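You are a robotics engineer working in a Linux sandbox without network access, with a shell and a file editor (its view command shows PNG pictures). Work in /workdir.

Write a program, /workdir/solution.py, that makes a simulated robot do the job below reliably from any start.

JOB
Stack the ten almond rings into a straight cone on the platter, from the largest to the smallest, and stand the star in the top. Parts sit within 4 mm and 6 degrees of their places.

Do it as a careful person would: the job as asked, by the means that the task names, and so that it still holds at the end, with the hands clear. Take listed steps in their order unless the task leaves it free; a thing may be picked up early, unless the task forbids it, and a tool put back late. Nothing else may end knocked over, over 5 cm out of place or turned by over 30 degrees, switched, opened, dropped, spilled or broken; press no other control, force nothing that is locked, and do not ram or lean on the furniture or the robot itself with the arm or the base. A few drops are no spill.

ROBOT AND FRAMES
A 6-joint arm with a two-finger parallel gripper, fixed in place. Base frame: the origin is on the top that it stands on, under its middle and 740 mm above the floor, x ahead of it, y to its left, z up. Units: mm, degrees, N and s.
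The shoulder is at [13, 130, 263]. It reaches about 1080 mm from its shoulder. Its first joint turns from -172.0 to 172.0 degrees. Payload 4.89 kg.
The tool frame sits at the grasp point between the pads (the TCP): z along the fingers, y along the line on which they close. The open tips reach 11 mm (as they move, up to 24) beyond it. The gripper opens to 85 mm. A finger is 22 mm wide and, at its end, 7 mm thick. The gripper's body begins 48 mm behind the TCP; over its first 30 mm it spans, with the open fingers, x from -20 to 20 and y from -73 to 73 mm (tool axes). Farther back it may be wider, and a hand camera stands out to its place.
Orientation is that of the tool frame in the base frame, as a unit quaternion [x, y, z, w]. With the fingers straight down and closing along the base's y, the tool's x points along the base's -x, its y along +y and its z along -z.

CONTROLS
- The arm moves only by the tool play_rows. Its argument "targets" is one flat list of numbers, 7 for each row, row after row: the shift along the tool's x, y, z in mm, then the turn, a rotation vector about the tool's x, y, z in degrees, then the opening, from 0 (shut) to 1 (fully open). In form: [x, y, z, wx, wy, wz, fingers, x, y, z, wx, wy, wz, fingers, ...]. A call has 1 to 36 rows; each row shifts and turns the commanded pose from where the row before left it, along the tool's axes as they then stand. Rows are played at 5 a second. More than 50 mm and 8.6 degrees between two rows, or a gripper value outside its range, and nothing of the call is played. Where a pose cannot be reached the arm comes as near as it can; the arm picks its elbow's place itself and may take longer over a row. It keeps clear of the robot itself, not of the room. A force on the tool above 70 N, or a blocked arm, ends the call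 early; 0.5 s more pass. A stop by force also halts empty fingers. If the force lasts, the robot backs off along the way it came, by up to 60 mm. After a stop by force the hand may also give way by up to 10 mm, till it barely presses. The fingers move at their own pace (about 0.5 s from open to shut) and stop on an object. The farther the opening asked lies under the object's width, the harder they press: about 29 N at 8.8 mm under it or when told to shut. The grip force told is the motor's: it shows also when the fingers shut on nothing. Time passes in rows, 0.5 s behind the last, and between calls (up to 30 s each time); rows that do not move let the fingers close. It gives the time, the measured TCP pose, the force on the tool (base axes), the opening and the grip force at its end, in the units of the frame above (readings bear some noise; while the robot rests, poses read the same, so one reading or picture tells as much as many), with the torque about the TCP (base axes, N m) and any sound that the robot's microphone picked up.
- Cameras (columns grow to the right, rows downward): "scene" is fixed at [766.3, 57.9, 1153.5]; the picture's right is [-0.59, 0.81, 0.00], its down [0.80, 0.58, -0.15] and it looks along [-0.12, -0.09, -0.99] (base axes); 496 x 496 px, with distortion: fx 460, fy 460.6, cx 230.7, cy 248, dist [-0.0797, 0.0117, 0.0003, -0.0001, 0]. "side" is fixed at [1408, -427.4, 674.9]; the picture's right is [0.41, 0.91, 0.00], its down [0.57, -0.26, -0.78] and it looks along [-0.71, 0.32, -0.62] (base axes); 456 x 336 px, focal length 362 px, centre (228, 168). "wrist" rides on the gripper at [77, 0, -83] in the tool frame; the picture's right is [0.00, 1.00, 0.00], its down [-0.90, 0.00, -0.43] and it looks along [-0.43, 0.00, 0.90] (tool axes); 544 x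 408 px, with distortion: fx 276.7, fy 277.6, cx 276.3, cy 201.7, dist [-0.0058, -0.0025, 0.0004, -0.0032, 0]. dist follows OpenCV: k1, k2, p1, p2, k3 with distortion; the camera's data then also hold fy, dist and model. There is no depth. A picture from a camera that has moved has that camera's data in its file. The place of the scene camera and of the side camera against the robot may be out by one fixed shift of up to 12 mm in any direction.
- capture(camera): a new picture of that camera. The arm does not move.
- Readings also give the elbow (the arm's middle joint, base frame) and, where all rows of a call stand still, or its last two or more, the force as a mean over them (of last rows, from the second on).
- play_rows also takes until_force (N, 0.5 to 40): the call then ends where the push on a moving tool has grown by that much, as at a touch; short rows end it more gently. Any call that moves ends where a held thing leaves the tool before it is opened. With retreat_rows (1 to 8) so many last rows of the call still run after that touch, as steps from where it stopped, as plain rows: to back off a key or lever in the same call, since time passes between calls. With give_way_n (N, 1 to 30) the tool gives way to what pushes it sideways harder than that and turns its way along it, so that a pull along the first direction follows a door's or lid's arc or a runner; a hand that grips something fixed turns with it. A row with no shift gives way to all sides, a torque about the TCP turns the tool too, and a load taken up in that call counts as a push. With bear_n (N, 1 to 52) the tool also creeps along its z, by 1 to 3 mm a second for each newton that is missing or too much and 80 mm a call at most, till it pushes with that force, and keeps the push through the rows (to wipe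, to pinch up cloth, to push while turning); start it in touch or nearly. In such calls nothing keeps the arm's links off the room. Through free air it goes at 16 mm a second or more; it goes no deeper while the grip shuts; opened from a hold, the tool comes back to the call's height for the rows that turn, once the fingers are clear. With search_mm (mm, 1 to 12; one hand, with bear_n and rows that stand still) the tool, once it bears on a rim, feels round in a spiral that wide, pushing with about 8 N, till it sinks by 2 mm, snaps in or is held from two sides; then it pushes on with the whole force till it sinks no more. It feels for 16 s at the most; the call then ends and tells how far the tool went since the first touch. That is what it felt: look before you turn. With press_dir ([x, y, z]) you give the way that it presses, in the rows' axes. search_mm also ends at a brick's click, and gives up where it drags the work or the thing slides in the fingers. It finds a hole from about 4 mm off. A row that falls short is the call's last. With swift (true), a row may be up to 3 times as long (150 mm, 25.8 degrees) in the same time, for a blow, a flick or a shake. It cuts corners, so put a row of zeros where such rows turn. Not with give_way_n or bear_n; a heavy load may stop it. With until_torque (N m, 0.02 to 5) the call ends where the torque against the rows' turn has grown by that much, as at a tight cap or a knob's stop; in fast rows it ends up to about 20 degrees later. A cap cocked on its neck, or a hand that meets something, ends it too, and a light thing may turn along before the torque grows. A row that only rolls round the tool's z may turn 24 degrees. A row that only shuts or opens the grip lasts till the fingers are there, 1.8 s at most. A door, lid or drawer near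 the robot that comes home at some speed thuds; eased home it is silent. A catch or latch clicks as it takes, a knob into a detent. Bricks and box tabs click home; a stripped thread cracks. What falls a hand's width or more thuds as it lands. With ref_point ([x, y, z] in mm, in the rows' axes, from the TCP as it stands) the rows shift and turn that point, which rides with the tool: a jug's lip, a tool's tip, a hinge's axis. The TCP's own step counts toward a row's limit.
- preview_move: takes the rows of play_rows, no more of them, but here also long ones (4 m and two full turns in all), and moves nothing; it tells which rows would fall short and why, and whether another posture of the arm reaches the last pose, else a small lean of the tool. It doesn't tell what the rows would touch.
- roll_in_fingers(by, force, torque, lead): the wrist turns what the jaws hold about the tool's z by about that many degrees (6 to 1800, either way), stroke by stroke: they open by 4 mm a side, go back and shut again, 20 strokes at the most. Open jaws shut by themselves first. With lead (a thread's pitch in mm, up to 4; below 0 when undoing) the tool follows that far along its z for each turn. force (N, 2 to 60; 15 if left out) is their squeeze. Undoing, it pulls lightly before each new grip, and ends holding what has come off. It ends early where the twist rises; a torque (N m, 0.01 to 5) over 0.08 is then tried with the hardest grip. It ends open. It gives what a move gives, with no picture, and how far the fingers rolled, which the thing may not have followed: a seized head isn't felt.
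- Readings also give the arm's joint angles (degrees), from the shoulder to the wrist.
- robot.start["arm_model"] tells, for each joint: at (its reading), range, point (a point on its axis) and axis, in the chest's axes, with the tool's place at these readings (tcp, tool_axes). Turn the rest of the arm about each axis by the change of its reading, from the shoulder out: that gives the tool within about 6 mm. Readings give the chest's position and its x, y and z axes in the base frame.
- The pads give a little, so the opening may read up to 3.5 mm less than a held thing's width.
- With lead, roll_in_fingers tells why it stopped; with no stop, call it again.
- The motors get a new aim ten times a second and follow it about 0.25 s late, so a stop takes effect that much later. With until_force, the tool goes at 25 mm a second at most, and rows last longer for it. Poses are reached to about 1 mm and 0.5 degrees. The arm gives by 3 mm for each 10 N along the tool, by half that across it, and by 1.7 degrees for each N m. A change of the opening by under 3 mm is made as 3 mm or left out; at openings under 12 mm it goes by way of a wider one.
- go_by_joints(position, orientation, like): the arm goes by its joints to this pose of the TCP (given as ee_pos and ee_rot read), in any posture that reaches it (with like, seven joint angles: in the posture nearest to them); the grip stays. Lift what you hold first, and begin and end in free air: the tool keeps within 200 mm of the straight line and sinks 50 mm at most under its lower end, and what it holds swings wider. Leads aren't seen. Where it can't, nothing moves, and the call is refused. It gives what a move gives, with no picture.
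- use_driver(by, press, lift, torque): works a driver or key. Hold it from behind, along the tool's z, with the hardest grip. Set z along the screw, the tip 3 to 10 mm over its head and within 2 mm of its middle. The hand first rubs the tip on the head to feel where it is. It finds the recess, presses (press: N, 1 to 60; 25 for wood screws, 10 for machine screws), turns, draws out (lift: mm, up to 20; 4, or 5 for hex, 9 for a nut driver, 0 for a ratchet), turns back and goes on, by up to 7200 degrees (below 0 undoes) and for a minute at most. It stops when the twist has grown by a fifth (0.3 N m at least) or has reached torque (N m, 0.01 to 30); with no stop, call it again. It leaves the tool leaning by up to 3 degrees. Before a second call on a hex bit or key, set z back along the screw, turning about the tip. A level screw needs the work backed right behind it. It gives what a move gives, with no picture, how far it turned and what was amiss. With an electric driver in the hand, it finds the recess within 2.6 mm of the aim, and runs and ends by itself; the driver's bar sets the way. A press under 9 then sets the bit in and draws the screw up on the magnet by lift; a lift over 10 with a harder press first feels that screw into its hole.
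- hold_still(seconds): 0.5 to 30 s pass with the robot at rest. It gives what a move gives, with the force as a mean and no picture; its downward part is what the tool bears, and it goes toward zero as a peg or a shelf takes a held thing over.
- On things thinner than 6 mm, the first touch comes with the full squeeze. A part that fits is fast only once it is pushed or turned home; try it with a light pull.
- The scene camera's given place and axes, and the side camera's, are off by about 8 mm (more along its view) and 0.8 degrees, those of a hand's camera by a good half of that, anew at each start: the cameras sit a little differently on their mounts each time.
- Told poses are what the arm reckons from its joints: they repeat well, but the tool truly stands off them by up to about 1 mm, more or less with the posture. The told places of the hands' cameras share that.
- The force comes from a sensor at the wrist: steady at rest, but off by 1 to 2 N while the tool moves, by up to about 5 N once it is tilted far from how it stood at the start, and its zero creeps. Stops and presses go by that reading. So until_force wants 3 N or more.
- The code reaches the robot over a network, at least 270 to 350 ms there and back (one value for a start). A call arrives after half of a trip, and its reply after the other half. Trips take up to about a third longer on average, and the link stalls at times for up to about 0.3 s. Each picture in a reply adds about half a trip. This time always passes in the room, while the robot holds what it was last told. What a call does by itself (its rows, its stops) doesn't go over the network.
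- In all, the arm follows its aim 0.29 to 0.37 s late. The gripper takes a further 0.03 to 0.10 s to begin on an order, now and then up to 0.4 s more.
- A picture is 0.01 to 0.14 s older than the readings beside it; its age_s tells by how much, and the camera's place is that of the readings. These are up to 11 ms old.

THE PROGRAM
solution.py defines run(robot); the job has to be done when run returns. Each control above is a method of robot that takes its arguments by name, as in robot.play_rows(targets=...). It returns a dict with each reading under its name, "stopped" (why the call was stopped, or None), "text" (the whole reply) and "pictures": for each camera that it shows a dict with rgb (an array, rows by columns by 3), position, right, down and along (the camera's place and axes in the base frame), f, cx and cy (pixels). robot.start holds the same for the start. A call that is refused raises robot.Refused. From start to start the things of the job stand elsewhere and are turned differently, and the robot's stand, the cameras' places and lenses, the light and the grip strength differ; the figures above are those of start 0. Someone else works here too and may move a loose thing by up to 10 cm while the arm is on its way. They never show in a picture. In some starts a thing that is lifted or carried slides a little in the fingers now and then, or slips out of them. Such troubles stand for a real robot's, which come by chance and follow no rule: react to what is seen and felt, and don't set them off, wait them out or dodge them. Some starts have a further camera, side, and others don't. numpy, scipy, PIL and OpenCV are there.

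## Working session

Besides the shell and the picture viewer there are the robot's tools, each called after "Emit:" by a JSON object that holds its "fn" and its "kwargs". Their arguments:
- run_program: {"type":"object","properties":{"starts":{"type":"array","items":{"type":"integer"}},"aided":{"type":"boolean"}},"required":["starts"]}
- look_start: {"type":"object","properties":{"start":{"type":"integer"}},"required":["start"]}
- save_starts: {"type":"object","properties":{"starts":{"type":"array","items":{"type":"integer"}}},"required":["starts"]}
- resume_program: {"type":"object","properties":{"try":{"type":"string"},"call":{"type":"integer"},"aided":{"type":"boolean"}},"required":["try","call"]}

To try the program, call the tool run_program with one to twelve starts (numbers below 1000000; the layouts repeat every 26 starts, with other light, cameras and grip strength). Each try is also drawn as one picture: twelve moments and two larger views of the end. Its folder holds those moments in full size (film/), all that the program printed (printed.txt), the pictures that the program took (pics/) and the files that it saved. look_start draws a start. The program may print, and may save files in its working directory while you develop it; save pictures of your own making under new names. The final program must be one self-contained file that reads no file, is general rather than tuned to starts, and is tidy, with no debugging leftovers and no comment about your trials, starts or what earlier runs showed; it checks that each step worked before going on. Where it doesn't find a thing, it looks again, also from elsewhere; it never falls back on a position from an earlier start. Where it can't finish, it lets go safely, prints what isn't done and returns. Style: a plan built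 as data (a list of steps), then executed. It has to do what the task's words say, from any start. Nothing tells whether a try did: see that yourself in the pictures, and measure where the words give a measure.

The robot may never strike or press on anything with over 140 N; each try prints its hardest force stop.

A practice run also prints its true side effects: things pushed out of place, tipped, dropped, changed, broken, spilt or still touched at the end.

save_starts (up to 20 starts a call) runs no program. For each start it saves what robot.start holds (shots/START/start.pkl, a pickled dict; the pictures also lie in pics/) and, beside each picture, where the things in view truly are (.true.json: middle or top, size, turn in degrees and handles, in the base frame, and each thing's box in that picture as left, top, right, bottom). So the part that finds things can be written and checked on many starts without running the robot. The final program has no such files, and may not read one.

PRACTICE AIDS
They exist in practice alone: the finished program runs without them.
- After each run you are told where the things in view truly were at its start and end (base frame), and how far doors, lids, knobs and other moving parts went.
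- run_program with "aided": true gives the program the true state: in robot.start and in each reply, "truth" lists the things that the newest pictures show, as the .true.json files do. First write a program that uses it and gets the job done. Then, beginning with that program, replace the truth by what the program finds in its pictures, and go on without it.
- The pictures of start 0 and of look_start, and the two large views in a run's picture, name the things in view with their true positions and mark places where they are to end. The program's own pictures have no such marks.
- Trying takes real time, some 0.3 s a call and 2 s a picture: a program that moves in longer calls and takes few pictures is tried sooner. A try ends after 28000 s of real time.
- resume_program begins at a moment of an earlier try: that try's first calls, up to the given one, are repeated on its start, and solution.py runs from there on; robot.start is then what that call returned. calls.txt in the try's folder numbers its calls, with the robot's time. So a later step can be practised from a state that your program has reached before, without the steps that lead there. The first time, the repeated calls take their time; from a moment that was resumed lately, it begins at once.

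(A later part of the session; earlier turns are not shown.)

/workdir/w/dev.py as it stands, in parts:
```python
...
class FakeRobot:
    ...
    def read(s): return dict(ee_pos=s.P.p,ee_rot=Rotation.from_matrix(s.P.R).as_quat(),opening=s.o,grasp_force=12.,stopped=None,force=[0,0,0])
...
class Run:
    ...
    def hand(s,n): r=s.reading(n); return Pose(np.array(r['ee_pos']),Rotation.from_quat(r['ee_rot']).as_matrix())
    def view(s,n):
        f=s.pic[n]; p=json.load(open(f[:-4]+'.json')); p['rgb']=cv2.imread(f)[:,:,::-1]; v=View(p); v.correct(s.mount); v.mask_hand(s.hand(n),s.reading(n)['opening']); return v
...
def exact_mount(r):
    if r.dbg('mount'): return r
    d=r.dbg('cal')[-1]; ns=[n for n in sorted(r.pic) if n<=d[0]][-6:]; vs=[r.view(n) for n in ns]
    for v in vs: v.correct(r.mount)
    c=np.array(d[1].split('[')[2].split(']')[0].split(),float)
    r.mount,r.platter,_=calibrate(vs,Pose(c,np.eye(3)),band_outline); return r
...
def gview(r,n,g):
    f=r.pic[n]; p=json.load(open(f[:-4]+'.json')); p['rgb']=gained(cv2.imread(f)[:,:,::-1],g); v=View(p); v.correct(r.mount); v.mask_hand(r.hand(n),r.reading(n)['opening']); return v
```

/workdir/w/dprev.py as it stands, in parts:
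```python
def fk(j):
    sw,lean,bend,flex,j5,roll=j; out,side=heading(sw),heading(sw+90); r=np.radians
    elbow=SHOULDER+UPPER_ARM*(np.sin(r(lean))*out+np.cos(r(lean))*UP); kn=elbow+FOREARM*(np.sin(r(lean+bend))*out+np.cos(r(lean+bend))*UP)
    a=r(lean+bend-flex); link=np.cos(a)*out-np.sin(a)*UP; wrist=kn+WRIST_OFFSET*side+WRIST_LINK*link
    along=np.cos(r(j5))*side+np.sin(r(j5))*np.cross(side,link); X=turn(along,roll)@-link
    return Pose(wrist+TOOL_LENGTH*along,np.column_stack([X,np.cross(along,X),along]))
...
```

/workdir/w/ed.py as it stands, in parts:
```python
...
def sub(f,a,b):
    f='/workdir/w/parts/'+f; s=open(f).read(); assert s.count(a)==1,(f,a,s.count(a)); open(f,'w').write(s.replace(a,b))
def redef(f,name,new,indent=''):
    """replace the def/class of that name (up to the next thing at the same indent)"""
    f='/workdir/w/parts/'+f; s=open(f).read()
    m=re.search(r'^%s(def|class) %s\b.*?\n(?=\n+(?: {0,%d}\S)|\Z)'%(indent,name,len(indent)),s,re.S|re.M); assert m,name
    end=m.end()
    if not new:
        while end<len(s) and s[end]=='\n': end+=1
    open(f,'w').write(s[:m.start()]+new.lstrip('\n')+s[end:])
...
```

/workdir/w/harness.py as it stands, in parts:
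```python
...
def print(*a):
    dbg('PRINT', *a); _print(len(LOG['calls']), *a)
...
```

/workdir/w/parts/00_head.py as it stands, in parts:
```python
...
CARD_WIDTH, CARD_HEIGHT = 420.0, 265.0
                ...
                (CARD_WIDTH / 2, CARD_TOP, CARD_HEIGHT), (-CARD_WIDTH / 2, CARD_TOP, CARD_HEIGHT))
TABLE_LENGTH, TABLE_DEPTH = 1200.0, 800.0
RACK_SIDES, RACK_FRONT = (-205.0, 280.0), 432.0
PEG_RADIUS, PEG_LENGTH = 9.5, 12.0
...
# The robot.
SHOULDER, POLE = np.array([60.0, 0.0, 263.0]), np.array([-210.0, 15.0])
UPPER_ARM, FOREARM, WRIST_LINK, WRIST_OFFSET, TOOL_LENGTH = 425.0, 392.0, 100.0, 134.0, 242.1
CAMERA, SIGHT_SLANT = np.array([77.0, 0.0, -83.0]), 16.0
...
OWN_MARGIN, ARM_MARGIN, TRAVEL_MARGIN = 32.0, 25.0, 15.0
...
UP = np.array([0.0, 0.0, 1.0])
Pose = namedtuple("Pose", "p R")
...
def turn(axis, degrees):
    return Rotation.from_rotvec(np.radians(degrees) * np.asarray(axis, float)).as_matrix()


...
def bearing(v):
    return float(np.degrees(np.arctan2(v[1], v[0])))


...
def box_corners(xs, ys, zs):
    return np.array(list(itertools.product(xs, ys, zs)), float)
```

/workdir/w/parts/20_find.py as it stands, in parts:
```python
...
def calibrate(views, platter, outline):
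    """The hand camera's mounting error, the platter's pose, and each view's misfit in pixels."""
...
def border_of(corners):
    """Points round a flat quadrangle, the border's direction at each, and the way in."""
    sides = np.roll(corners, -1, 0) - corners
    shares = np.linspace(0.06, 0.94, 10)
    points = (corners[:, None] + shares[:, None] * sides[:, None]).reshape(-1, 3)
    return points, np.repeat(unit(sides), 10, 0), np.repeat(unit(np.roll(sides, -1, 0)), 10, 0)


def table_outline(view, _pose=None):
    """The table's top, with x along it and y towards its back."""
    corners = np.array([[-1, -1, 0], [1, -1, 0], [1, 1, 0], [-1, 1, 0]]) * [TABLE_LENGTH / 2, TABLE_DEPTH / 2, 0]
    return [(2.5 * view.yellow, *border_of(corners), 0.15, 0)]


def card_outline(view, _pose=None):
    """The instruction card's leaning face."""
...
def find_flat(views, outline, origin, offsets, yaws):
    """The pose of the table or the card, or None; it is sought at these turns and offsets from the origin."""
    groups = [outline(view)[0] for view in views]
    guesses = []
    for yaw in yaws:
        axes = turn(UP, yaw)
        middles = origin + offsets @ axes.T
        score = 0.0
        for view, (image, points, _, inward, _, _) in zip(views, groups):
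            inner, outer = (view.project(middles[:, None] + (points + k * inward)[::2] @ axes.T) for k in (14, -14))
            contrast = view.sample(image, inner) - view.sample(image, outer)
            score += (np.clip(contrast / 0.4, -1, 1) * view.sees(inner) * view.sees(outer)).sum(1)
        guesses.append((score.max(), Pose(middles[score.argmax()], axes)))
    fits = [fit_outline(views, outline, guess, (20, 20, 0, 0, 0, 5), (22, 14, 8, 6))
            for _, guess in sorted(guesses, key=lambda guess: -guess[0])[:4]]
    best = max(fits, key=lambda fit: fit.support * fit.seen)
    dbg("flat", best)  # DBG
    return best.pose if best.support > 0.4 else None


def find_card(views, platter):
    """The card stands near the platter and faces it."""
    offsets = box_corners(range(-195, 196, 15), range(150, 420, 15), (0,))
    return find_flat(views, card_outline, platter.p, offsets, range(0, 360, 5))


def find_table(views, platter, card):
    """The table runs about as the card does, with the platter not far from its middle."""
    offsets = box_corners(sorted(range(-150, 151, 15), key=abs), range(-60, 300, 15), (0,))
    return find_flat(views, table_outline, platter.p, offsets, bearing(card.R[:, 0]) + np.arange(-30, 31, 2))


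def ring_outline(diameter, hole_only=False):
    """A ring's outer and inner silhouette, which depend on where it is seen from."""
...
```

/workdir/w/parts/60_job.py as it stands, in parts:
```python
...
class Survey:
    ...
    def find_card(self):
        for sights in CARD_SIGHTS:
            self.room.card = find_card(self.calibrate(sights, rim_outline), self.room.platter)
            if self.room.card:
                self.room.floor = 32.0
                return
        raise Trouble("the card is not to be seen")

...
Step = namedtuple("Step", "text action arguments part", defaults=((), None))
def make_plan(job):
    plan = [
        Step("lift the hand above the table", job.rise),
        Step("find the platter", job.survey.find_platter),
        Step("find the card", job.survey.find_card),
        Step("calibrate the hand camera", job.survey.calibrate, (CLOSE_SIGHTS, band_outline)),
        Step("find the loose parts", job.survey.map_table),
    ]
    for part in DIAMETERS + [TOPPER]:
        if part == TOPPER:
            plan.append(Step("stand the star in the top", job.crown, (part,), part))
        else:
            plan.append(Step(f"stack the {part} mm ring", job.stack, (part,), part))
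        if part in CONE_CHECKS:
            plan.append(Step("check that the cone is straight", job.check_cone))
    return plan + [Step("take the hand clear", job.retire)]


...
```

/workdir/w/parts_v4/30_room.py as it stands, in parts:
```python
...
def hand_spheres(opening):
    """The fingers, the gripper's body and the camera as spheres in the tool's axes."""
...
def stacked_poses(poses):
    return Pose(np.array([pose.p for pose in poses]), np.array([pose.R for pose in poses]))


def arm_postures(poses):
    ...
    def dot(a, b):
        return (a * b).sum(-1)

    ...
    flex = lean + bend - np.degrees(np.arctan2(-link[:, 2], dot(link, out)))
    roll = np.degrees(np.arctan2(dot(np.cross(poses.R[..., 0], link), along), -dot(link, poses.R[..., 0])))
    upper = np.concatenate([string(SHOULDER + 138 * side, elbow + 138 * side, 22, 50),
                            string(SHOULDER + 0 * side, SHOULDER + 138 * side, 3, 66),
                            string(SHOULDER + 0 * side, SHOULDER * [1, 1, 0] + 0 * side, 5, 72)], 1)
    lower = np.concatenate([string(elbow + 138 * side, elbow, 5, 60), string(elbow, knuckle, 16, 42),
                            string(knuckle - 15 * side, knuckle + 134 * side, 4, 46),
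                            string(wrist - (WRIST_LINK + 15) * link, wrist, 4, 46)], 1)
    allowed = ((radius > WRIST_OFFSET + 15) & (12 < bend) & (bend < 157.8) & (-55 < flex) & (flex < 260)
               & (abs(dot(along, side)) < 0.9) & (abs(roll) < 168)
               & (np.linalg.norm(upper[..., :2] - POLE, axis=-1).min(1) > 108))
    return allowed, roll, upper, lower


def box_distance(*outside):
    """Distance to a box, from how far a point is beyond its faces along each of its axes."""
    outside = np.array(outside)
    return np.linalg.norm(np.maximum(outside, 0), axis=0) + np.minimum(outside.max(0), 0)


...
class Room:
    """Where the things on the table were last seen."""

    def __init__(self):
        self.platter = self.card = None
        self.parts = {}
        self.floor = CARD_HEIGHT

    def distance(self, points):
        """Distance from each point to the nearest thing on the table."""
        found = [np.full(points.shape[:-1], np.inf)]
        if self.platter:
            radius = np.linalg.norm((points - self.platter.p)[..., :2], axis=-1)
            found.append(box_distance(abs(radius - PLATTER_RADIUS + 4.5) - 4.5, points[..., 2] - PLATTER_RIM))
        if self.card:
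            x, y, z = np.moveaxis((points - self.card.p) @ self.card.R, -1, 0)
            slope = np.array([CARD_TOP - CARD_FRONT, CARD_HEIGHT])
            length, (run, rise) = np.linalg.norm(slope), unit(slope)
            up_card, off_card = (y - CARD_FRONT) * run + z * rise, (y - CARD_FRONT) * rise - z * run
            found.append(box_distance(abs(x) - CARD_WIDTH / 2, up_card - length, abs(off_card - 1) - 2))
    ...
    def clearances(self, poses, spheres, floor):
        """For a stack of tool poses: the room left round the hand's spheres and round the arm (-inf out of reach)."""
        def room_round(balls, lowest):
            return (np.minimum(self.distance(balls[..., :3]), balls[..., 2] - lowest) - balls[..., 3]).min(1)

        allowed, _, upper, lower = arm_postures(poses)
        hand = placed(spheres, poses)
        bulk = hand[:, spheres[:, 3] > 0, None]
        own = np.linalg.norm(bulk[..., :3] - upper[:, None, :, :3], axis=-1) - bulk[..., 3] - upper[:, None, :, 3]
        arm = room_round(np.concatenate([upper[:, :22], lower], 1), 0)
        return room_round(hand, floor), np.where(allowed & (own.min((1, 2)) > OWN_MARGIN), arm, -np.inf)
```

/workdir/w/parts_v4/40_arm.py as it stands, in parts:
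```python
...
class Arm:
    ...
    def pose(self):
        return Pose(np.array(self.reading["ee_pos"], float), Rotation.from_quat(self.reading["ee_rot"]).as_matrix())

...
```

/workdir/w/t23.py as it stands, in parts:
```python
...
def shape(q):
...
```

```bash
cd /workdir/w && cat t56.py; cat dev.py; cat ksim.py; cat st.py; cat build.sh; cat ed.py; cat t47.py t51.py; ls
```

```text
exec(open('dev.py').read())
def dbg(k,f): global last; last=f
data=[]
for d in sorted(glob.glob('/workdir/runs/01[478]_*')+glob.glob('/workdir/runs/020_*')):
    if d.endswith('018_start90'): continue
    r=exact_mount(Run(d)); s=int(d.split('start')[-1]); ns=[n for n in sorted(r.pic) if n<=r.dbg('cal')[0][0]][-5:]
    C=find_card([r.view(n) for n in ns],r.platter); yaw={4:90,9:45,12:45}.get(s%26,135)
    for g in (1,4) if s not in (90,109,220) else (1,): data.append((s,g,[gview(r,n,g) for n in ns],r.platter,C,yaw))
corners = np.array([[-1, -1, 0], [1, -1, 0], [1, 1, 0], [-1, 1, 0]]) * [TABLE_LENGTH / 2, TABLE_DEPTH / 2, 0]
for name,f,sl in (('l',lambda v:2*v.light/v.contrast,slice(0,10)),('l-r',lambda v:2*(v.light-v.red)/v.contrast,slice(0,10)),('R+G',lambda v:2*np.log(v.rgb[...,1]+6)/v.contrast,slice(0,10))):
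    out=[]; S=[]
    for s,g,vs,P,C,yaw in data:
        ol=lambda v,_=None:[(f(v),*[a[sl] for a in border_of(corners)],0.15,0)]
        T=find_flat(vs,ol,P.p,box_corners((0,),range(-60,300,10),(0,)),bearing(C.R[:,0])+np.arange(-30,31,2))
        uw=-last.pose.p@last.pose.R; ok=abs(bearing(last.pose.R[:,0])-yaw)<0.7 and abs((uw[1]-285+25)%50-25)<8
        if ok: S.append(last.support)
        else: out.append('%d/%d w%.0f y%.1f s%.2f'%(s,g,uw[1],bearing(last.pose.R[:,0]),last.support))
    print(name,np.sort(S)[:8],np.median(S),out)
import sys,glob,pickle,json,os,time
sys.path.insert(0,'/workdir/w')
from mont import *
def dbg(*a): pass
for f in sorted(glob.glob('/workdir/w/parts/*.py')): exec(compile(open(f).read(),f,'exec'))
np.set_printoptions(precision=2,suppress=True,linewidth=170)
def truth(s):
    T={}
    for c in ['scene','side','wrist']:
        for x in json.load(open(f'/workdir/shots/{s}/pics/000_{c}.true.json'))['things']:
            if 'size' in x: T[(x['name'],tuple(x['centre']),x['size'][0])]=x
    return list(T.values())
def pick(T,n,size=None):
    r=[t for t in T if t['name'].startswith(n) and (size is None or t['size'][0]==size)]
    return r[0] if r else None
STARTS=sorted(int(os.path.basename(os.path.dirname(f))) for f in glob.glob('/workdir/shots/*/start.pkl'))
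def load_views(path):
    L=pickle.load(open(path,'rb')); V={}
    A=heading(np.arange(0,360,4.)); Tn=heading(np.arange(0,360,4.)+90)
    for tag,pic,p,q,o,_ in L['pics']:
        v=View(pic); v.mask_hand(Pose(np.array(p),Rotation.from_quat(q).as_matrix()),o); V.setdefault(tag,[]).append(v)
    c=pick(L['things'],'red')['centre']; x=np.array([0,0,0,0,0,0,c[0],c[1],12.4])
    for reach in (12,8,4,3,3):
        tr=[trace(v,v.red,x[6:9]+89.3*A,Tn,-A,reach,0.05,ridge=5) for v in V['platter']]
        def res(x):
            for v in V['platter']: v.correct(x[:6])
            return np.concatenate([softened(misses(t,x[6:9]+89.3*A)) for t in tr])
        x=least_squares(res,x).x
    for vs in V.values():
        for v in vs: v.correct(x[:6])
    return L,V,x
def zoom(v,c,r,pts=(),size=480):
    u=v.project(np.array(c,float)); k=size/(2*r*v.pixels_per_mm(np.array(c,float))); M=np.array([[k,0,size/2-k*u[0]],[0,k,size/2-k*u[1]]])
    I=cv2.warpAffine(np.ascontiguousarray(v.lens['rgb'][:,:,::-1]),M,(size,size),flags=cv2.INTER_CUBIC)
    for px,col in pts:
        for q in px: cv2.circle(I,tuple(int(a*16) for a in (M@[q[0],q[1],1])),16,col,-1,cv2.LINE_AA,4)
    return I
def load_log(path):
    L=pickle.load(open(path,'rb')); V={}; TT={}
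    for tag,pic,p,q,o,tr in L['pics']:
        v=View(pic); v.mask_hand(Pose(np.array(p),Rotation.from_quat(q).as_matrix()),o); V.setdefault(tag,[]).append(v)
        for t in (tr or []):
            if 'size' in t: TT[(t['name'],tuple(t['centre']),t['size'][0])]=t
    for t in L['things']:
        if 'size' in t: TT[(t['name'],tuple(t['centre']),t['size'][0])]=t
    return list(TT.values()),V
def drawn(v,groups=()):
    I=np.ascontiguousarray(np.asarray(v.lens['rgb'])[:,:,::-1]).copy()
    for c in cv2.findContours((v.clear<.5).astype(np.uint8),cv2.RETR_LIST,cv2.CHAIN_APPROX_NONE)[0]: cv2.polylines(I,[c],True,(255,0,255))
    for pts,col in groups:
        for q in v.project(np.array(pts,float)):
            if abs(q).max()<2000: cv2.circle(I,tuple(int(a*16) for a in q),20,col,-1,cv2.LINE_AA,4)
    return I
def true_room(T,room):
    pl=at_height(pick(T,'red')['centre'],0); room.platter=Pose(pl,np.eye(3)); room.floor=32.
    L=pick(T,'lea')
    if L: room.card=Pose(at_height(L['centre'],0),turn(UP,L['yaw']))
    for D in DIAMETERS:
        t=pick(T,'alm',D)
        if t: room.parts[D]=Pose(at_height(t['centre'],10.5),np.eye(3))
    room.parts[TOPPER]=true_topper(pick(T,'star'))
def true_topper(t):
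    R=turn(UP,t['yaw'])@turn([1,0,0],t['tilt']) if t['tilt']!=83 else turn(UP,135)@turn([1,0,0],83)@turn(UP,80); return Pose(np.array(t['centre'])-33*R[:,2],R)
class FakeRobot:
    Refused=ValueError
    def __init__(s,p=(450,100,400)):
        s.P=Pose(np.array(p,float),hand_axes(0)); s.o=85.; s.start=s.read(); s.rows=0
    def read(s): return dict(ee_pos=s.P.p,ee_rot=Rotation.from_matrix(s.P.R).as_quat(),opening=s.o,grasp_force=12.,stopped=None,force=[0,0,0])
    def play_rows(s,targets,**k):
        for r in np.reshape(targets,(-1,7)):
            assert np.linalg.norm(r[:3])<=50 and np.linalg.norm(r[3:6])<=8.6,r
            s.P=compose(s.P,Pose(r[:3],turn(r[3:6],1))); s.o=r[6]*85; s.rows+=1
        return s.read()
CARDS={0:(368,-348,133),12:(500,267,41)}
def layout(l):
    T={}
    for s in (l+26,l):
        if s in STARTS:
            for t in truth(s): T[(t['name'],t['size'][0])]=t
    T=list(T.values())
    if not pick(T,'lea'):
        pl=np.array(pick(T,'red')['centre']); x,y,yaw=CARDS.get(l,(pl[0]-185,pl[1]-185,135))
        T.append(dict(name='leaflet',centre=[x,y,133],yaw=yaw,size=[420]))
    return T
class Run:
    def __init__(s,d):
        s.d=d if os.path.isdir(d) else sorted(glob.glob('/workdir/runs/*_start%s'%d))[-1]; s.L=pickle.load(open(s.d+'/log.pkl','rb')); s.calls=s.L['calls']
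        caps=[k+1 for k,c in enumerate(s.calls) if c[0]=='capture']
        fs=[f for f in sorted(glob.glob(s.d+'/pics/*.png'),key=lambda f:int(os.path.basename(f).split('_')[0])) if not os.path.basename(f).startswith('000')]
        s.pic=dict(zip(caps,[f for f in fs if f.endswith('wrist.png')][-len(caps):]))
        cal=[d for d in s.L['dbg'] if d[1].startswith('cal')]
        s.mount=np.array(cal[-1][1].split('[')[1].split(']')[0].split(),float) if cal else np.zeros(6)
        m=[d for d in s.L['dbg'] if d[1].startswith('mount')]
        if m: s.mount=m[-1][2][1][0]; s.platter=Pose(*m[-1][2][2])
    def reading(s,n): return next((c[2] for c in s.calls[:n][::-1] if 'ee_pos' in c[2]),s.L['start'])
    def hand(s,n): r=s.reading(n); return Pose(np.array(r['ee_pos']),Rotation.from_quat(r['ee_rot']).as_matrix())
    def view(s,n):
        f=s.pic[n]; p=json.load(open(f[:-4]+'.json')); p['rgb']=cv2.imread(f)[:,:,::-1]; v=View(p); v.correct(s.mount); v.mask_hand(s.hand(n),s.reading(n)['opening']); return v
    def true(s,n,name,size=None):
        for c in s.calls[:n][::-1]:
            t=pick([t for t in c[2].get('truth',[]) if 'size' in t],name,size)
            if t: return t
    def dbg(s,key): return [d for d in s.L['dbg'] if d[1].startswith(key)]
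def outline_pts(v,outline,pose): return np.vstack([pose.p+g[1]@pose.R.T for g in outline(v,pose)])
def exact_mount(r):
    if r.dbg('mount'): return r
    d=r.dbg('cal')[-1]; ns=[n for n in sorted(r.pic) if n<=d[0]][-6:]; vs=[r.view(n) for n in ns]
    for v in vs: v.correct(r.mount)
    c=np.array(d[1].split('[')[2].split(']')[0].split(),float)
    r.mount,r.platter,_=calibrate(vs,Pose(c,np.eye(3)),band_outline); return r
def gained(rgb,g):
    lin=(np.asarray(rgb,np.float32)/255)**2.2*g
    return np.clip(255*lin**(1/2.2)+0.5,0,255).astype(np.uint8)
def gview(r,n,g):
    f=r.pic[n]; p=json.load(open(f[:-4]+'.json')); p['rgb']=gained(cv2.imread(f)[:,:,::-1],g); v=View(p); v.correct(r.mount); v.mask_hand(r.hand(n),r.reading(n)['opening']); return v
exec(open('/workdir/w/dev.py').read())
class FV: 
    def __init__(s,P): s.pose=compose(P,Pose(CAMERA,np.eye(3)))
Arm.picture=lambda s:FV(s.pose)
def ksim(l):
    T=layout(l); rb=FakeRobot(); job=Job(rb); true_room(T,job.room); out=[]; t0=time.time(); sv=job.survey
    sv.homes={D:job.room.parts[D].p for D in DIAMETERS if D in job.room.parts}
    sv.track_platter=lambda v:True
    def hold():
        b=np.cross(job.arm.pose.R[:,1],unit((job.held.origin.p-job.room.platter.p)*[1,1,0]))[2]
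        if b>0.35: out.append('B%.1f'%b)
    job.check_hold=hold
    def tr(f,*a):
        try: return f(*a) or True
        except Trouble as e: out.append('!%s:%s'%(f.__name__,e)); job.held=None; job.arm.load=np.zeros((0,4)); rb.P=Pose(np.array([450,100,400.]),hand_axes(0)); job.arm.reading=rb.read()
    pl=job.room.platter.p
    def around(c,*a):
        vs=tr(job.arm.look_round,c,*a)
        if vs: out.append('('+' '.join('%d/%d'%((bearing(c-v.pose.p)-bearing(c-SHOULDER)+180)%360-180,angle_between(v.pose.p-c,UP)) for v in vs)+')')
    for yaw,d,sl in CLOSE_SIGHTS: tr(job.arm.look,pl,d,sl,bearing(pl-SHOULDER)+yaw)
    for p in sv.search_places()[:2]: tr(job.arm.look,p,480,10,bearing(p-SHOULDER))
    for part in DIAMETERS+[TOPPER]:
        if part not in job.room.parts: job.room.parts[part]=Pose(sv.seat(part),np.eye(3)); out.append('?'); continue
        P=job.room.parts[part]
        if part==TOPPER: around(P.p+22*UP,175,30,(-70,0,70))
        else: tr(job.arm.look,P.p,250,15)
        if not job.seating_grasps(part,P): out.append('fetch'); tr(job.move_aside,part,[]); P=job.room.parts.get(part,P); out.append(str(P.p.round()))
        if tr(job.pick,part,job.seating_grasps(part,P),[]):
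            lean=angle_between(job.held.grasp.hand.R[:,2],-UP)
            if lean>1: out.append('%s%s/%.0f'%(part,'' if job.held.grasp.width==WALL else 'a',lean))
            tr(job.place,np.zeros(3))
        job.room.parts[part]=Pose(sv.seat(part),np.eye(3))
        tr(job.arm.look,pl,300,0)
        if part in (112,TOPPER): around(pl+seat_height(part)/2*UP,260,65,(-115,0,115))
    tr(job.retire)
    return '%d %s rows %d %.0fs'%(l,' '.join(out),rb.rows,time.time()-t0)
from multiprocessing import Pool
with Pool(6) as p: print('\n'.join(p.map(ksim,list(map(int,sys.argv[1:]) if sys.argv[1:] else range(26)))))
exec(open('/workdir/w/ana.py').read().split('def moves')[0])
def job_at(r,n):
    S=series(r); st={}
    for k,s in S.items():
        ns=[m for m in s if m<=n] or [min(s)]; st[k]=s[max(ns)]
    rb=FakeRobot(); rb.P=r.hand(n); rb.o=r.reading(n)['opening']; rb.start=rb.read(); job=Job(rb); room=job.room
    L=st[('lea',0)]; room.floor=32.; room.platter=r.platter; room.card=Pose(at_height(L['centre'],0),turn(UP,L['yaw'])); job.arm.mount=r.mount
    for D in DIAMETERS:
        c=np.array(st[('alm',D)]['centre'])+0.5*UP; room.parts[D]=Pose(c,np.eye(3))
        job.survey.homes[D]=np.array(S[('alm',D)][min(S[('alm',D)])]['centre'])
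        if apart(c,room.platter.p)<8 and abs(c[2]-seat_height(D))<2: job.stacked.append(D)
    room.parts[TOPPER]=true_topper(st[('sta',0)])
    return job
#!/bin/bash
cd /workdir
if [ "$1" = final ]; then cat w/parts/*.py | grep -v '# DBG$' > solution.py; else cat w/parts/*.py w/harness.py $1 > solution.py; fi
python3 -m py_compile solution.py && wc -l solution.py
import re
def sub(f,a,b):
    f='/workdir/w/parts/'+f; s=open(f).read(); assert s.count(a)==1,(f,a,s.count(a)); open(f,'w').write(s.replace(a,b))
def redef(f,name,new,indent=''):
    """replace the def/class of that name (up to the next thing at the same indent)"""
    f='/workdir/w/parts/'+f; s=open(f).read()
    m=re.search(r'^%s(def|class) %s\b.*?\n(?=\n+(?: {0,%d}\S)|\Z)'%(indent,name,len(indent)),s,re.S|re.M); assert m,name
    end=m.end()
    if not new:
        while end<len(s) and s[end]=='\n': end+=1
    open(f,'w').write(s[:m.start()]+new.lstrip('\n')+s[end:])
def remeth(f,name,new): redef(f,name,new,'    ')
exec(open('dev.py').read())
import re,collections
for d in sorted(glob.glob('/workdir/runs/*/log.pkl')):
    L=pickle.load(open(d,'rb'))
    if 'calls' not in L: continue
    for k,c in enumerate(L['calls']):
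        t=c[2].get('text','')
        m=[l for l in t.split('\n') if 'leant' in l or 'would meet' in l or 'touch' in l and 'arm' in l]
        if m and ('90/' not in d and '220/' not in d or 'leant' in m[0]): print(d.split('/')[-2],k+1,m[0][:110],c[2].get('joint angles'))
ims=[cv2.imread(f'/workdir/shots/{s}/pics/000_scene.png') for s in range(26)]
mont(ims,'o.png',7,0.5,list(range(26)))
exec(open('dev.py').read())
def joints(poses):
    along = poses.R[..., 2]; wrist = poses.p - TOOL_LENGTH * along; reach = wrist - SHOULDER; radius = np.hypot(reach[:, 0], reach[:, 1])
    swivel = np.degrees(np.arctan2(reach[:, 1], reach[:, 0]) - np.arcsin(np.minimum(WRIST_OFFSET / radius, 1)))
    out, side = heading(swivel), heading(swivel + 90); link = unit(np.cross(along, side) + 1e-9); knuckle = wrist - WRIST_LINK * link - WRIST_OFFSET * side
    dot=lambda a,b:(a*b).sum(-1)
    ahead, above = dot(knuckle - SHOULDER, out), knuckle[:, 2] - SHOULDER[2]
    bend = np.arccos(np.clip((ahead ** 2 + above ** 2 - UPPER_ARM ** 2 - FOREARM ** 2) / (2 * UPPER_ARM * FOREARM), -1, 1))
    lean = np.arctan2(ahead, above) - np.arctan2(FOREARM * np.sin(bend), UPPER_ARM + FOREARM * np.cos(bend))
    lean, bend = np.degrees(lean), np.degrees(bend); flex = lean + bend - np.degrees(np.arctan2(-link[:, 2], dot(link, out)))
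    return np.column_stack([swivel,lean,bend,flex,np.degrees(np.arccos(dot(along,side))),arm_postures(poses)[1]]),knuckle,wrist
if __name__=='__main__':
  for s,ns in (('90',(38,44,80)),('220',(42,))):
    r=Run(s)
    for n in ns:
        h=r.hand(n-1); P=[]
        for row in np.reshape(r.calls[n-1][1]['targets'],(-1,7)): h=compose(h,Pose(row[:3],turn(row[3:6],1))); P.append(h)
        J,K,W=joints(stacked_poses(P)); print([l for l in r.calls[n-1][2]['text'].split('\n') if 'row' in l],r.calls[n-1][2]['joint angles'])
        al,roll,up,lo=arm_postures(stacked_poses(P))
        for k in range(len(P))[-5:]: print(k+1,P[k].p,J[k].round(),K[k].round(),W[k].round(),'pole %.0f'%(np.linalg.norm(lo[k,:,:2]-POLE,axis=1)-lo[k,:,3]).min())
ana.py
ana2.py
base.py
build.sh
dev.py
dprev.py
e.py
ed.py
ex1.py
ex2.py
ex3.py
ex4.py
ex5.py
ex6.py
ex7.py
ex8.py
ex9.py
harness.py
kin.py
ksim.py
m1.png
m2.png
mkres.py
mont.py
o.png
parts
parts_v3
parts_v4
prev.pkl
probe.py
probe2.py
res.py
st.py
starposes.pkl
stars.pkl
t1.py
t10.py
t11.py
t12.py
t13.py
t14.py
t15.py
t16.py
t17.py
t18.py
t19.py
t2.py
t20.py
t21.py
t22.py
t23.py
t24.py
t25.py
t26.py
t27.py
t28.py
t29.py
t3.py
t30.py
t31.py
t32.py
t4.py
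t40.py
t41.py
t42.py
t43.py
t44.py
t45.py
t46.py
t47.py
t48.py
t49.py
t5.py
t50.py
t51.py
t52.py
t53.py
t54.py
t55.py
t56.py
t57.py
t6.py
t7.py
t8.py
t9.py
```

```bash
cd /workdir/w && cat > t58.py <<'E'
exec(open('dev.py').read())
def dbg(k,f): global last; last=f
data=[]
for d in sorted(glob.glob('/workdir/runs/01[478]_*')+glob.glob('/workdir/runs/020_*')):
    if d.endswith('018_start90'): continue
    r=exact_mount(Run(d)); s=int(d.split('start')[-1]); ns=[n for n in sorted(r.pic) if n<=r.dbg('cal')[0][0]][-5:]
    C=find_card([r.view(n) for n in ns],r.platter); yaw={4:90,9:45,12:45}.get(s%26,135)
    print(s,'card yaw off %.0f'%(bearing(C.R[:,0])-yaw),'platter in table', (r.platter.p@turn(UP,yaw)).round(),end='; ')
    for g in (1,3,4) if s not in (90,109,220) else (1,): data.append((s,g,[gview(r,n,g) for n in ns],r.platter,C,yaw))
print()
corners = np.array([[-1, -1, 0], [1, -1, 0], [1, 1, 0], [-1, 1, 0]]) * [TABLE_LENGTH / 2, TABLE_DEPTH / 2, 0]
for name,f,least in (('y/c',lambda v:2.5*v.yellow/v.contrast,0.15),('y-r',lambda v:2.5*(v.yellow-v.red),0.15),('y-r/c',lambda v:2.5*(v.yellow-v.red)/v.contrast,0.15),('y-.5r/c',lambda v:2.5*(v.yellow-.5*v.red)/v.contrast,0.15),('y+l',lambda v:(2.5*v.yellow+v.light-v.red)/v.contrast,0.15)):
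    out=[]; S=[]
    for s,g,vs,P,C,yaw in data:
        ol=lambda v,_=None:[(f(v),*[a[:10] for a in border_of(corners)],least,0)]
        T=find_flat(vs,ol,P.p,box_corners((0,),range(-60,300,10),(0,)),bearing(C.R[:,0])+np.arange(-30,31,2))
        uw=-last.pose.p@last.pose.R; ok=abs(bearing(last.pose.R[:,0])-yaw)<0.7 and abs((uw[1]-285+25)%50-25)<8
        if ok: S.append(last.support)
        else: out.append('%d/%d w%.0f y%.1f s%.2f'%(s,g,uw[1],bearing(last.pose.R[:,0]),last.support))
    print(name,np.sort(S)[:8],np.median(S),out)
E
time python3 t58.py
```

```text
55 card yaw off 1 platter in table [-378. -366.    0.]; 56 card yaw off -3 platter in table [-374. -402.    0.]; 57 card yaw off -1 platter in table [-429. -285.    0.]; 58 card yaw off 0 platter in table [-380. -335.    0.]; 59 card yaw off -0 platter in table [-380. -335.    0.]; 60 card yaw off 0 platter in table [-480. -335.    1.]; 61 card yaw off -2 platter in table [ 420. -436.    0.]; 62 card yaw off -1 platter in table [-427. -381.    0.]; 65 card yaw off 2 platter in table [-432. -344.    0.]; 66 card yaw off 5 platter in table [-380. -335.    0.]; 67 card yaw off 6 platter in table [-468. -296.    0.]; 68 card yaw off 11 platter in table [-484. -310.   -0.]; 69 card yaw off 3 platter in table [-480. -435.    1.]; 70 card yaw off -2 platter in table [-371. -334.    0.]; 71 card yaw off 1 platter in table [-483. -362.    0.]; 73 card yaw off -1 platter in table [-430. -385.    0.]; 83 card yaw off -1 platter in table [-430. -285.   -0.]; 94 card yaw off 6 platter in table [-483. -309.    0.]; 95 card yaw off 3 platter in table [-480. -435.    1.]; 109 card yaw off -1 platter in table [-430. -286.    0.]; 220 card yaw off -5 platter in table [ 421. -425.    0.]; 90 card yaw off -5 platter in table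 [ 422. -425.   -0.]; 
y/c [0.86 0.89 0.89 0.9  0.9  0.9  0.9  0.92] 0.9522222222222222 ['55/3 w257 y109.0 s0.41', '55/4 w142 y123.5 s0.24', '56/4 w-58 y115.2 s0.50', '58/4 w161 y130.0 s0.45', '60/3 w160 y136.8 s0.72', '60/4 w159 y137.0 s0.56', '61/4 w3 y28.5 s0.59', '62/3 w195 y118.5 s0.56', '62/4 w-139 y160.5 s0.50', '67/3 w-157 y154.1 s0.55', '67/4 w-118 y149.5 s0.59', '68/4 w-150 y155.8 s0.47', '69/3 w-147 y164.8 s0.40', '69/4 w53 y145.6 s0.37', '70/4 w200 y113.7 s0.43', '73/4 w299 y107.2 s0.39', '83/4 w-262 y165.3 s0.42', '90/1 w31 y32.3 s0.44']
y-r [0.38 0.47 0.48 0.54 0.59 0.76 0.83 0.84] 0.9117647058823529 ['55/1 w9 y148.3 s0.00', '55/3 w18 y146.8 s0.35', '55/4 w18 y145.2 s0.29', '56/1 w-55 y115.1 s0.00', '56/3 w379 y56.3 s0.39', '57/1 w27 y143.7 s0.00', '57/3 w34 y143.0 s0.31', '58/1 w175 y135.1 s0.00', '58/4 w109 y122.6 s0.33', '59/1 w175 y135.0 s0.00', '60/1 w140 y139.0 s0.00', '60/4 w1 y151.4 s0.46', '61/4 w7 y28.8 s0.42', '62/1 w-129 y160.0 s0.12', '62/4 w196 y118.4 s0.41', '65/1 w-82 y154.7 s0.00', '67/1 w123 y132.9 s0.00', '67/4 w-179 y155.7 s0.42', '68/1 w-12 y149.6 s0.00', '68/4 w-159 y156.1 s0.44', '69/1 w18 y151.8 s0.00', '69/3 w10 y154.5 s0.49', '69/4 w-151 y165.7 s0.39', '70/1 w172 y136.8 s0.00', '73/1 w155 y140.1 s0.00', '73/4 w-188 y165.9 s0.25', '83/4 w98 y119.3 s0.54', '95/1 w224 y133.9 s0.00', '95/3 w14 y151.8 s0.19', '109/1 w33 y143.0 s0.33', '220/1 w371 y60.3 s0.00']
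y-r/c [0.47 0.5  0.55 0.58 0.62 0.68 0.71 0.81] 0.9041582150101419 ['55/1 w9 y148.3 s0.00', '55/3 w262 y108.3 s0.46', '55/4 w19 y144.7 s0.26', '56/1 w-55 y115.1 s0.00', '57/1 w27 y143.7 s0.00', '58/1 w175 y135.1 s0.00', '58/4 w240 y107.2 s0.42', '59/1 w175 y135.0 s0.00', '60/1 w140 y139.0 s0.00', '60/4 w160 y137.0 s0.59', '61/4 w4 y28.6 s0.59', '62/1 w-129 y160.0 s0.15', '62/4 w194 y118.6 s0.49', '65/1 w-82 y154.7 s0.00', '67/1 w123 y132.9 s0.00', '67/3 w-157 y154.4 s0.38', '67/4 w-109 y148.7 s0.56', '68/1 w-12 y149.6 s0.00', '69/1 w18 y151.8 s0.00', '69/3 w18 y151.6 s0.46', '69/4 w-161 y166.0 s0.37', '70/1 w172 y136.8 s0.00', '73/1 w155 y140.1 s0.00', '73/4 w308 y106.7 s0.42', '83/3 w-270 y166.3 s0.49', '83/4 w-268 y166.1 s0.46', '95/1 w224 y133.9 s0.00', '220/1 w371 y60.3 s0.00']
y-.5r/c [0.55 0.59 0.64 0.64 0.72 0.77 0.79 0.79] 0.9258241758241759 ['55/3 w130 y124.3 s0.38', '55/4 w19 y144.7 s0.26', '58/4 w241 y107.2 s0.47', '60/4 w216 y115.0 s0.51', '61/4 w6 y28.7 s0.51', '62/4 w275 y113.0 s0.57', '67/3 w-159 y154.2 s0.57', '67/4 w-110 y148.7 s0.54', '68/4 w-159 y156.1 s0.41', '69/1 w18 y151.7 s0.28', '69/3 w18 y151.6 s0.51', '69/4 w-160 y165.9 s0.37', '70/4 w240 y106.5 s0.47', '73/4 w307 y106.7 s0.42', '83/4 w199 y109.2 s0.51', '90/1 w19 y31.7 s0.44']
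y+l [0.86 0.86 0.87 0.88 0.89 0.9  0.9  0.9 ] 0.9655172413793104 ['55/3 w128 y124.4 s0.44', '55/4 w144 y123.3 s0.26', '58/4 w240 y107.1 s0.50', '60/4 w263 y108.9 s0.56', '61/4 w5 y28.7 s0.49', '62/4 w194 y118.7 s0.51', '67/3 w-197 y159.2 s0.38', '67/4 w-109 y148.7 s0.54', '68/4 w-151 y155.9 s0.45', '69/3 w-155 y165.3 s0.41', '69/4 w-151 y165.6 s0.44', '73/4 w307 y106.7 s0.39', '83/3 w-268 y166.0 s0.55', '83/4 w-265 y165.8 s0.44', '90/1 w23 y32.1 s0.44']
real	1m45.756s
user	1m40.630s
sys	0m4.444s
```

```bash
cd /workdir/w && cat dprev.py; python3 -c "
import pickle
P=pickle.load(open('prev.pkl','rb')); print(type(P), [ (type(p),len(p)) for p in P]); print(P[0][:2]); print(P[1][:3])
"; cat t57.py t55.py | head -80; cat harness.py
```

```text
def fk(j):
    sw,lean,bend,flex,j5,roll=j; out,side=heading(sw),heading(sw+90); r=np.radians
    elbow=SHOULDER+UPPER_ARM*(np.sin(r(lean))*out+np.cos(r(lean))*UP); kn=elbow+FOREARM*(np.sin(r(lean+bend))*out+np.cos(r(lean+bend))*UP)
    a=r(lean+bend-flex); link=np.cos(a)*out-np.sin(a)*UP; wrist=kn+WRIST_OFFSET*side+WRIST_LINK*link
    along=np.cos(r(j5))*side+np.sin(r(j5))*np.cross(side,link); X=turn(along,roll)@-link
    return Pose(wrist+TOOL_LENGTH*along,np.column_stack([X,np.cross(along,X),along]))
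def dev_run(robot):
    import re
    rng=np.random.default_rng(1); j0=np.delete(np.array(robot.start['joint angles']),2)
    P0=Pose(np.array(robot.start['ee_pos']),Rotation.from_quat(robot.start['ee_rot']).as_matrix()); res=[]
    while len(res)<700:
        sw=rng.uniform(-150,130); bend=rng.uniform(110,162); lean=rng.uniform(-45,35); a=rng.uniform(-60,75)
        j1=np.array([sw,lean,bend,lean+bend-a,rng.uniform(45,135),rng.uniform(-165,165)])
        if fk(j1).p[2]<15: continue
        mid=np.array([j1[0],10,100,110,90,j1[5]])
        J=np.vstack([np.linspace(j0,mid,11)[1:],np.linspace(mid,j1,27)[1:]]); last=P0; rows=[]
        for j in J:
            p=fk(j); c=compose(inverse(last),p); rows+=[*c.p,*Rotation.from_matrix(c.R).as_rotvec(degrees=True),1.0]; last=p
        try: t=robot._r.preview_move(targets=[float(x) for x in rows])['text']
        except robot.Refused as e: t='refused '+str(e)
        res.append((J,t))
    LOG['res']=res
<class 'tuple'> [(<class 'list'>, 13784), (<class 'list'>, 188)]
[array([ -6.68994508,   8.32818342, 102.28554278, 107.99573869,
        89.34864733, -25.30227184]), array([ -6.68994508,   6.65636685, 104.57108555, 105.99147737,
        88.69729467, -25.30227184])]
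[(array([ -6.68994508, -21.76451495, 143.42531277,  71.91903505,
        77.62429934, -25.30227184]), "would fall short: row 29, 30, 31, 32, 33, 34, 35, 36 (row 29: the arm would meet the robot's body; short by 20.0 mm and 2.0 degrees; no clear posture reaches the last pose from here)"), (array([119.26401423,   1.44864694, 134.84971006, 152.8281286 ,
        67.68134365, 155.07538636]), "would fall short: row 29, 30, 31, 32, 33, 34, 35, 36 (row 29: the arm would meet the robot's body; short by 10.0 mm and 2.0 degrees; no clear posture reaches the last pose from here; it does with the tool turned by [-10.0, 7.0, 8.0] degrees about the base axes)"), (array([-108.58182998,    9.75369604,  138.45350763,  114.40321694,
         69.71783857,   99.78017317]), "would fall short: row 29, 30, 31, 32, 33, 34, 35, 36 (row 29: the arm would meet the robot's body; short by 6.0 mm and 1.0 degrees; no clear posture reaches the last pose from here; it does with the tool turned by [-4.0, 13.0, 6.0] degrees about the base axes)")]
exec(open('dev.py').read())
ims=[]
for s in ('90','220'):
    r=Run(s); ns=[n for n in sorted(r.pic) if n<=r.dbg('cal')[0][0]][-5:]
    ims+=[drawn(r.view(n)) for n in ns[::2]]
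    if s=='90':
        for n in ns[::2]:
            v=r.view(n); ims.append(np.clip(np.stack([v.yellow*500,v.yellow*500,v.red*1000],-1),0,255).astype(np.uint8))
mont(ims,'o.png',3,0.9)
exec(open('dev.py').read())
def dbg(k,f): global last; last=f
for d in sorted(glob.glob('/workdir/runs/01[478]_*')+glob.glob('/workdir/runs/020_*')):
    if d.endswith('018_start90'): continue
    r=exact_mount(Run(d)); s=int(d.split('start')[-1]); ns=[n for n in sorted(r.pic) if n<=r.dbg('cal')[0][0]][-5:]; out=[]
    for g in (1,4) if s not in (90,109,220) else (1,):
        vs=[gview(r,n,g) for n in ns]; C=find_card(vs,r.platter); c=last
        if C is None: out.append('NOCARD'); continue
        T=find_table(vs,r.platter,C)
        out.append('card %s s%.2f %s %s %5.1f s%.2f v%.2f'%(((C.p-r.platter.p)@last.pose.R)[:2].round().astype(int),c.support,'ok ' if T else 'NO ',(-last.pose.p@last.pose.R)[:2].round().astype(int),bearing(last.pose.R[:,0]),last.support,last.seen))
    print('%3d L%2d'%(s,s%26),' | '.join(out))

import pickle as _pickle, traceback as _tb, time as _time
LOG = {'calls': [], 'dbg': []}
def _fmt(a):
    if isinstance(a, Fit): return '<%s s%.2f v%.2f>' % (_fmt(a.pose), a.support, a.seen)
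    if isinstance(a, Pose): return '%s t%.1f' % (_fmt(a.p), angle_between(a.R[:, 2], UP))
    if isinstance(a, (np.ndarray, list)) and len(a) and not isinstance(a[0], str) and 'topper' not in list(map(str, a)): return '[' + ' '.join('%.1f' % x if abs(x) >= 1 else '%.2f' % x for x in a) + ']'
    return str(a)
def dbg(*a):
    LOG['dbg'].append((len(LOG['calls']), ' '.join(_fmt(x) for x in a), [tuple(x) if isinstance(x, Pose) else (tuple(x.pose) if isinstance(x, Fit) and x.pose else None) for x in a]))
_print = print
def print(*a):
    dbg('PRINT', *a); _print(len(LOG['calls']), *a)
class _Spy:
    def __init__(s, robot): s._r = robot; s.start = robot.start; s.Refused = robot.Refused
    def __getattr__(s, name):
        def call(**k):
            r = getattr(s._r, name)(**k)
            LOG['calls'].append((name, k, {x: y for x, y in r.items() if x != 'pictures'}))
            return r
        return call
_run = run
def run(robot):
    LOG['start'] = {x: y for x, y in robot.start.items() if x != 'pictures'}
    try:
        (globals().get('dev_run') or _run)(_Spy(robot))
    except Exception:
        print(_tb.format_exc()[-900:])
    finally:
        _pickle.dump(LOG, open('log.pkl', 'wb'))
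        open('dbg.txt', 'w').write('\n'.join('%d %s' % d[:2] for d in LOG['dbg']) + '\n')
```

```bash
cd /workdir/w && cp -r parts parts_v5 && cat > e.py <<'E'
exec(open('ed.py').read())
sub('00_head.py','''TABLE_LENGTH, TABLE_DEPTH = 1200.0, 800.0
''','''TABLE_LENGTH, TABLE_FRONT, PLATTER_FORWARD = 1200.0, -400.0, 135.0
''')
sub('00_head.py','''SHOULDER, POLE = np.array([60.0, 0.0, 263.0]), np.array([-210.0, 15.0])
''','''SHOULDER, BASE_PLATE = np.array([60.0, 0.0, 263.0]), np.array([150.0, 185.0, 110.0])
SWIVELS, LEAST_LEANS = (-103, 20, 28, 70, 118), (-45, -45, -15, -14, 4)
''')
redef('20_find.py','table_outline','''
def table_outline(view, _pose=None):
    """The table's front edge; the table's x runs along it and its y towards the back."""
    points = box_corners(np.linspace(-0.44, 0.44, 10) * TABLE_LENGTH, (TABLE_FRONT,), (0,))
    wood = (2.5 * view.yellow + view.light - view.red) / view.contrast
    return [(wood, points, *(np.tile(axis, (len(points), 1)) for axis in np.eye(3)[:2]), 0.15, 0)]
''')
sub('20_find.py','''    """The pose of the table or the card, or None; it is sought at these turns and offsets from the origin."""''','''    """The best fit of the table or the card, sought at these turns and offsets from the origin."""''')
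sub('20_find.py','''    best = max(fits, key=lambda fit: fit.support * fit.seen)
    dbg("flat", best)  # DBG
    return best.pose if best.support > 0.4 else None
''','''    dbg("flat", max(fits, key=lambda fit: fit.support * fit.seen))  # DBG
    return max(fits, key=lambda fit: fit.support * fit.seen)
''')
redef('20_find.py','find_card','''
def find_card(views, platter):
    """The pose of the card, which stands near the platter and faces it, or None."""
    offsets = box_corners(range(-195, 196, 15), range(150, 420, 15), (0,))
    fit = find_flat(views, card_outline, platter.p, offsets, range(0, 360, 5))
    return fit.pose if fit.support > 0.4 else None
''')
redef('20_find.py','find_table','''
def find_table(views, platter, card):
    """The table's pose by its front edge; if that does not show, as the card and the platter suggest it."""
    offsets = box_corners((0,), PLATTER_FORWARD + np.arange(-120, 121, 10), (0,))
    fit = find_flat(views, table_outline, platter.p, offsets, bearing(card.R[:, 0]) + np.arange(-20, 21, 2))
    return fit.pose if fit.support > 0.7 else Pose(platter.p + PLATTER_FORWARD * card.R[:, 1], card.R)
''')
sub('30_room.py','''    allowed = ((radius > WRIST_OFFSET + 15) & (12 < bend) & (bend < 157.8) & (-55 < flex) & (flex < 260)
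               & (abs(dot(along, side)) < 0.9) & (abs(roll) < 168)
               & (np.linalg.norm(upper[..., :2] - POLE, axis=-1).min(1) > 108))
''','''    allowed = ((radius > WRIST_OFFSET + 15) & (12 < bend) & (bend < 157.8) & (-55 < flex) & (flex < 260)
               & (abs(dot(along, side)) < 0.9) & (abs(roll) < 168)
               & (lean > np.interp(swivel, SWIVELS, LEAST_LEANS, left=np.inf, right=np.inf)))
''')
sub('30_room.py','''    """Where the things on the table were last seen."""

    def __init__(self):
        self.platter = self.card = None
        self.parts = {}
        self.floor = CARD_HEIGHT

    def distance(self, points):
        """Distance from each point to the nearest thing on the table."""
        found = [np.full(points.shape[:-1], np.inf)]
''','''    """Where the things were last seen, and the poses that the arm has failed to reach."""

    def __init__(self):
        self.table = self.platter = self.card = None
        self.parts = {}
        self.floor = CARD_HEIGHT
        self.barred = []

    def rack_distance(self, points):
        """Distance to the tall rack behind the table; till the table is known, to where it might stand."""
        if self.table:
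            x, y, _ = np.moveaxis((points - self.table.p) @ self.table.R, -1, 0)
            return box_distance(np.maximum(RACK_SIDES[0] - x, x - RACK_SIDES[1]), RACK_FRONT - y)
        ahead, inside = points[..., 0] - SHOULDER[0], FREE_BESIDE - abs(points[..., 1])
        return box_distance((inside + ahead) / np.sqrt(2), (inside - ahead) / np.sqrt(2))

    def distance(self, points):
        """Distance from each point to the nearest thing."""
        found = [self.rack_distance(points)]
''')
sub('00_head.py','''RACK_SIDES, RACK_FRONT = (-205.0, 280.0), 432.0''','''RACK_SIDES, RACK_FRONT, FREE_BESIDE = (-205.0, 280.0), 432.0, 240.0''')
sub('30_room.py','''        arm = room_round(np.concatenate([upper[:, :22], lower], 1), 0)
        return room_round(hand, floor), np.where(allowed & (own.min((1, 2)) > OWN_MARGIN), arm, -np.inf)
''','''        plate = box_distance(*np.moveaxis(abs(hand[..., :3]) - BASE_PLATE, -1, 0)) - hand[..., 3]
        allowed &= (own.min((1, 2)) > OWN_MARGIN) & (plate.min(1) > 0)
        for pose in self.barred:
            allowed &= (np.linalg.norm(poses.p - pose.p, axis=1) > 40) | ((poses.R * pose.R).sum((1, 2)) < 2.8)
        arm = room_round(np.concatenate([upper[:, :22], lower], 1), 0)
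        return room_round(hand, floor), np.where(allowed, arm, -np.inf)
''')
sub('60_job.py','''            self.room.card = find_card(self.calibrate(sights, rim_outline), self.room.platter)
            if self.room.card:
''','''            views = self.calibrate(sights, rim_outline)
            self.room.card = find_card(views, self.room.platter)
            if self.room.card:
                self.room.table = find_table(views, self.room.platter, self.room.card)
''')
sub('60_job.py','Step("find the card", job','Step("find the card and the table", job')
E
python3 e.py && cat > t59.py <<'E'
exec(open('dev.py').read()); exec(open('dprev.py').read())
import collections
OK,BAD=pickle.load(open('prev.pkl','rb'))
room=Room(); room.rack_distance=lambda p:np.full(p.shape[:-1],np.inf)
def al(J):
    P=stacked_poses([fk(j) for j in J]); return np.isfinite(room.clearances(P,hand_spheres(85),0)[1])
a=al([b[0] for b in BAD]); print('bad allowed',a.sum(),len(a))
for b,x in zip(BAD,a):
    if x: print(b[0].round(),fk(b[0]).p.round(),b[1].split('(')[1][:80])
a=al(OK[::5]); print('ok allowed',a.mean())
E
python3 t59.py; grep -n "fell short\|blocked\|stopped" parts/40_arm.py; python3 - <<'E'
import pickle,glob,collections,re
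C=collections.Counter()
for d in glob.glob('/workdir/runs/*/log.pkl'):
    L=pickle.load(open(d,'rb'))
    for c in L.get('calls',[]):
        if c[2].get('stopped'): C[re.sub(r'[-\d.]+','#',c[2]['stopped'])[:230]]+=1
for k,v in C.most_common(): print(v,k)
E
```

```text
bad allowed 5 188
[ -92.   16.  133.   94.  118. -120.] [  72. -200.  131.] row 32: the arm would meet the robot's body; short by 16.0 mm and 3.0 degrees; n
[-99.  24. 142. 136. 114. -79.] [  56. -249.   32.] row 30: the arm would meet the robot's body; short by 16.0 mm and 2.0 degrees; n
[-98.  22. 137. 126. 112. -79.] [  68. -259.   46.] row 32: the arm would meet the robot's body; short by 7.0 mm and 1.0 degrees; no
[ -98.   -2.  149.  123.  120. -150.] [  44. -203.  127.] row 34: the arm would meet the robot's body; short by 11.0 mm and 1.0 degrees; n
[ -74.   23.  134.  109.  115. -124.] [ 152. -212.   74.] row 27: the arm would meet the robot's body; short by 22.0 mm and 3.0 degrees; n
ok allowed 0.9202031193326079
61:        """Follow the poses, one a row; tell why the robot stopped early, if it did."""
69:            if self.reading["stopped"]:
70:                return self.reading["stopped"]
72:                return "the arm fell short"
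76:        stopped = self.play(poses)
77:        if stopped:
78:            raise Trouble(stopped)
88:            stopped = self.play(between(self.pose, goal, 2.0), until_force=3.0)
89:            dbg("low", self.pose.p - goal.p, self.reading["force"], stopped and stopped[-40:])  # DBG
90:            if not stopped:
92:            if "force" not in stopped:
93:                raise Trouble(stopped)
294 stopped in row #: the force on the tool changed by as much as was asked; the commanded pose now lies on the row's line, as far along as the tool got
19 stopped in row #: the held thing left the tool; the commanded pose is now the measured one
5 stopped in row #: the arm was blocked; the commanded pose is now the measured one
```

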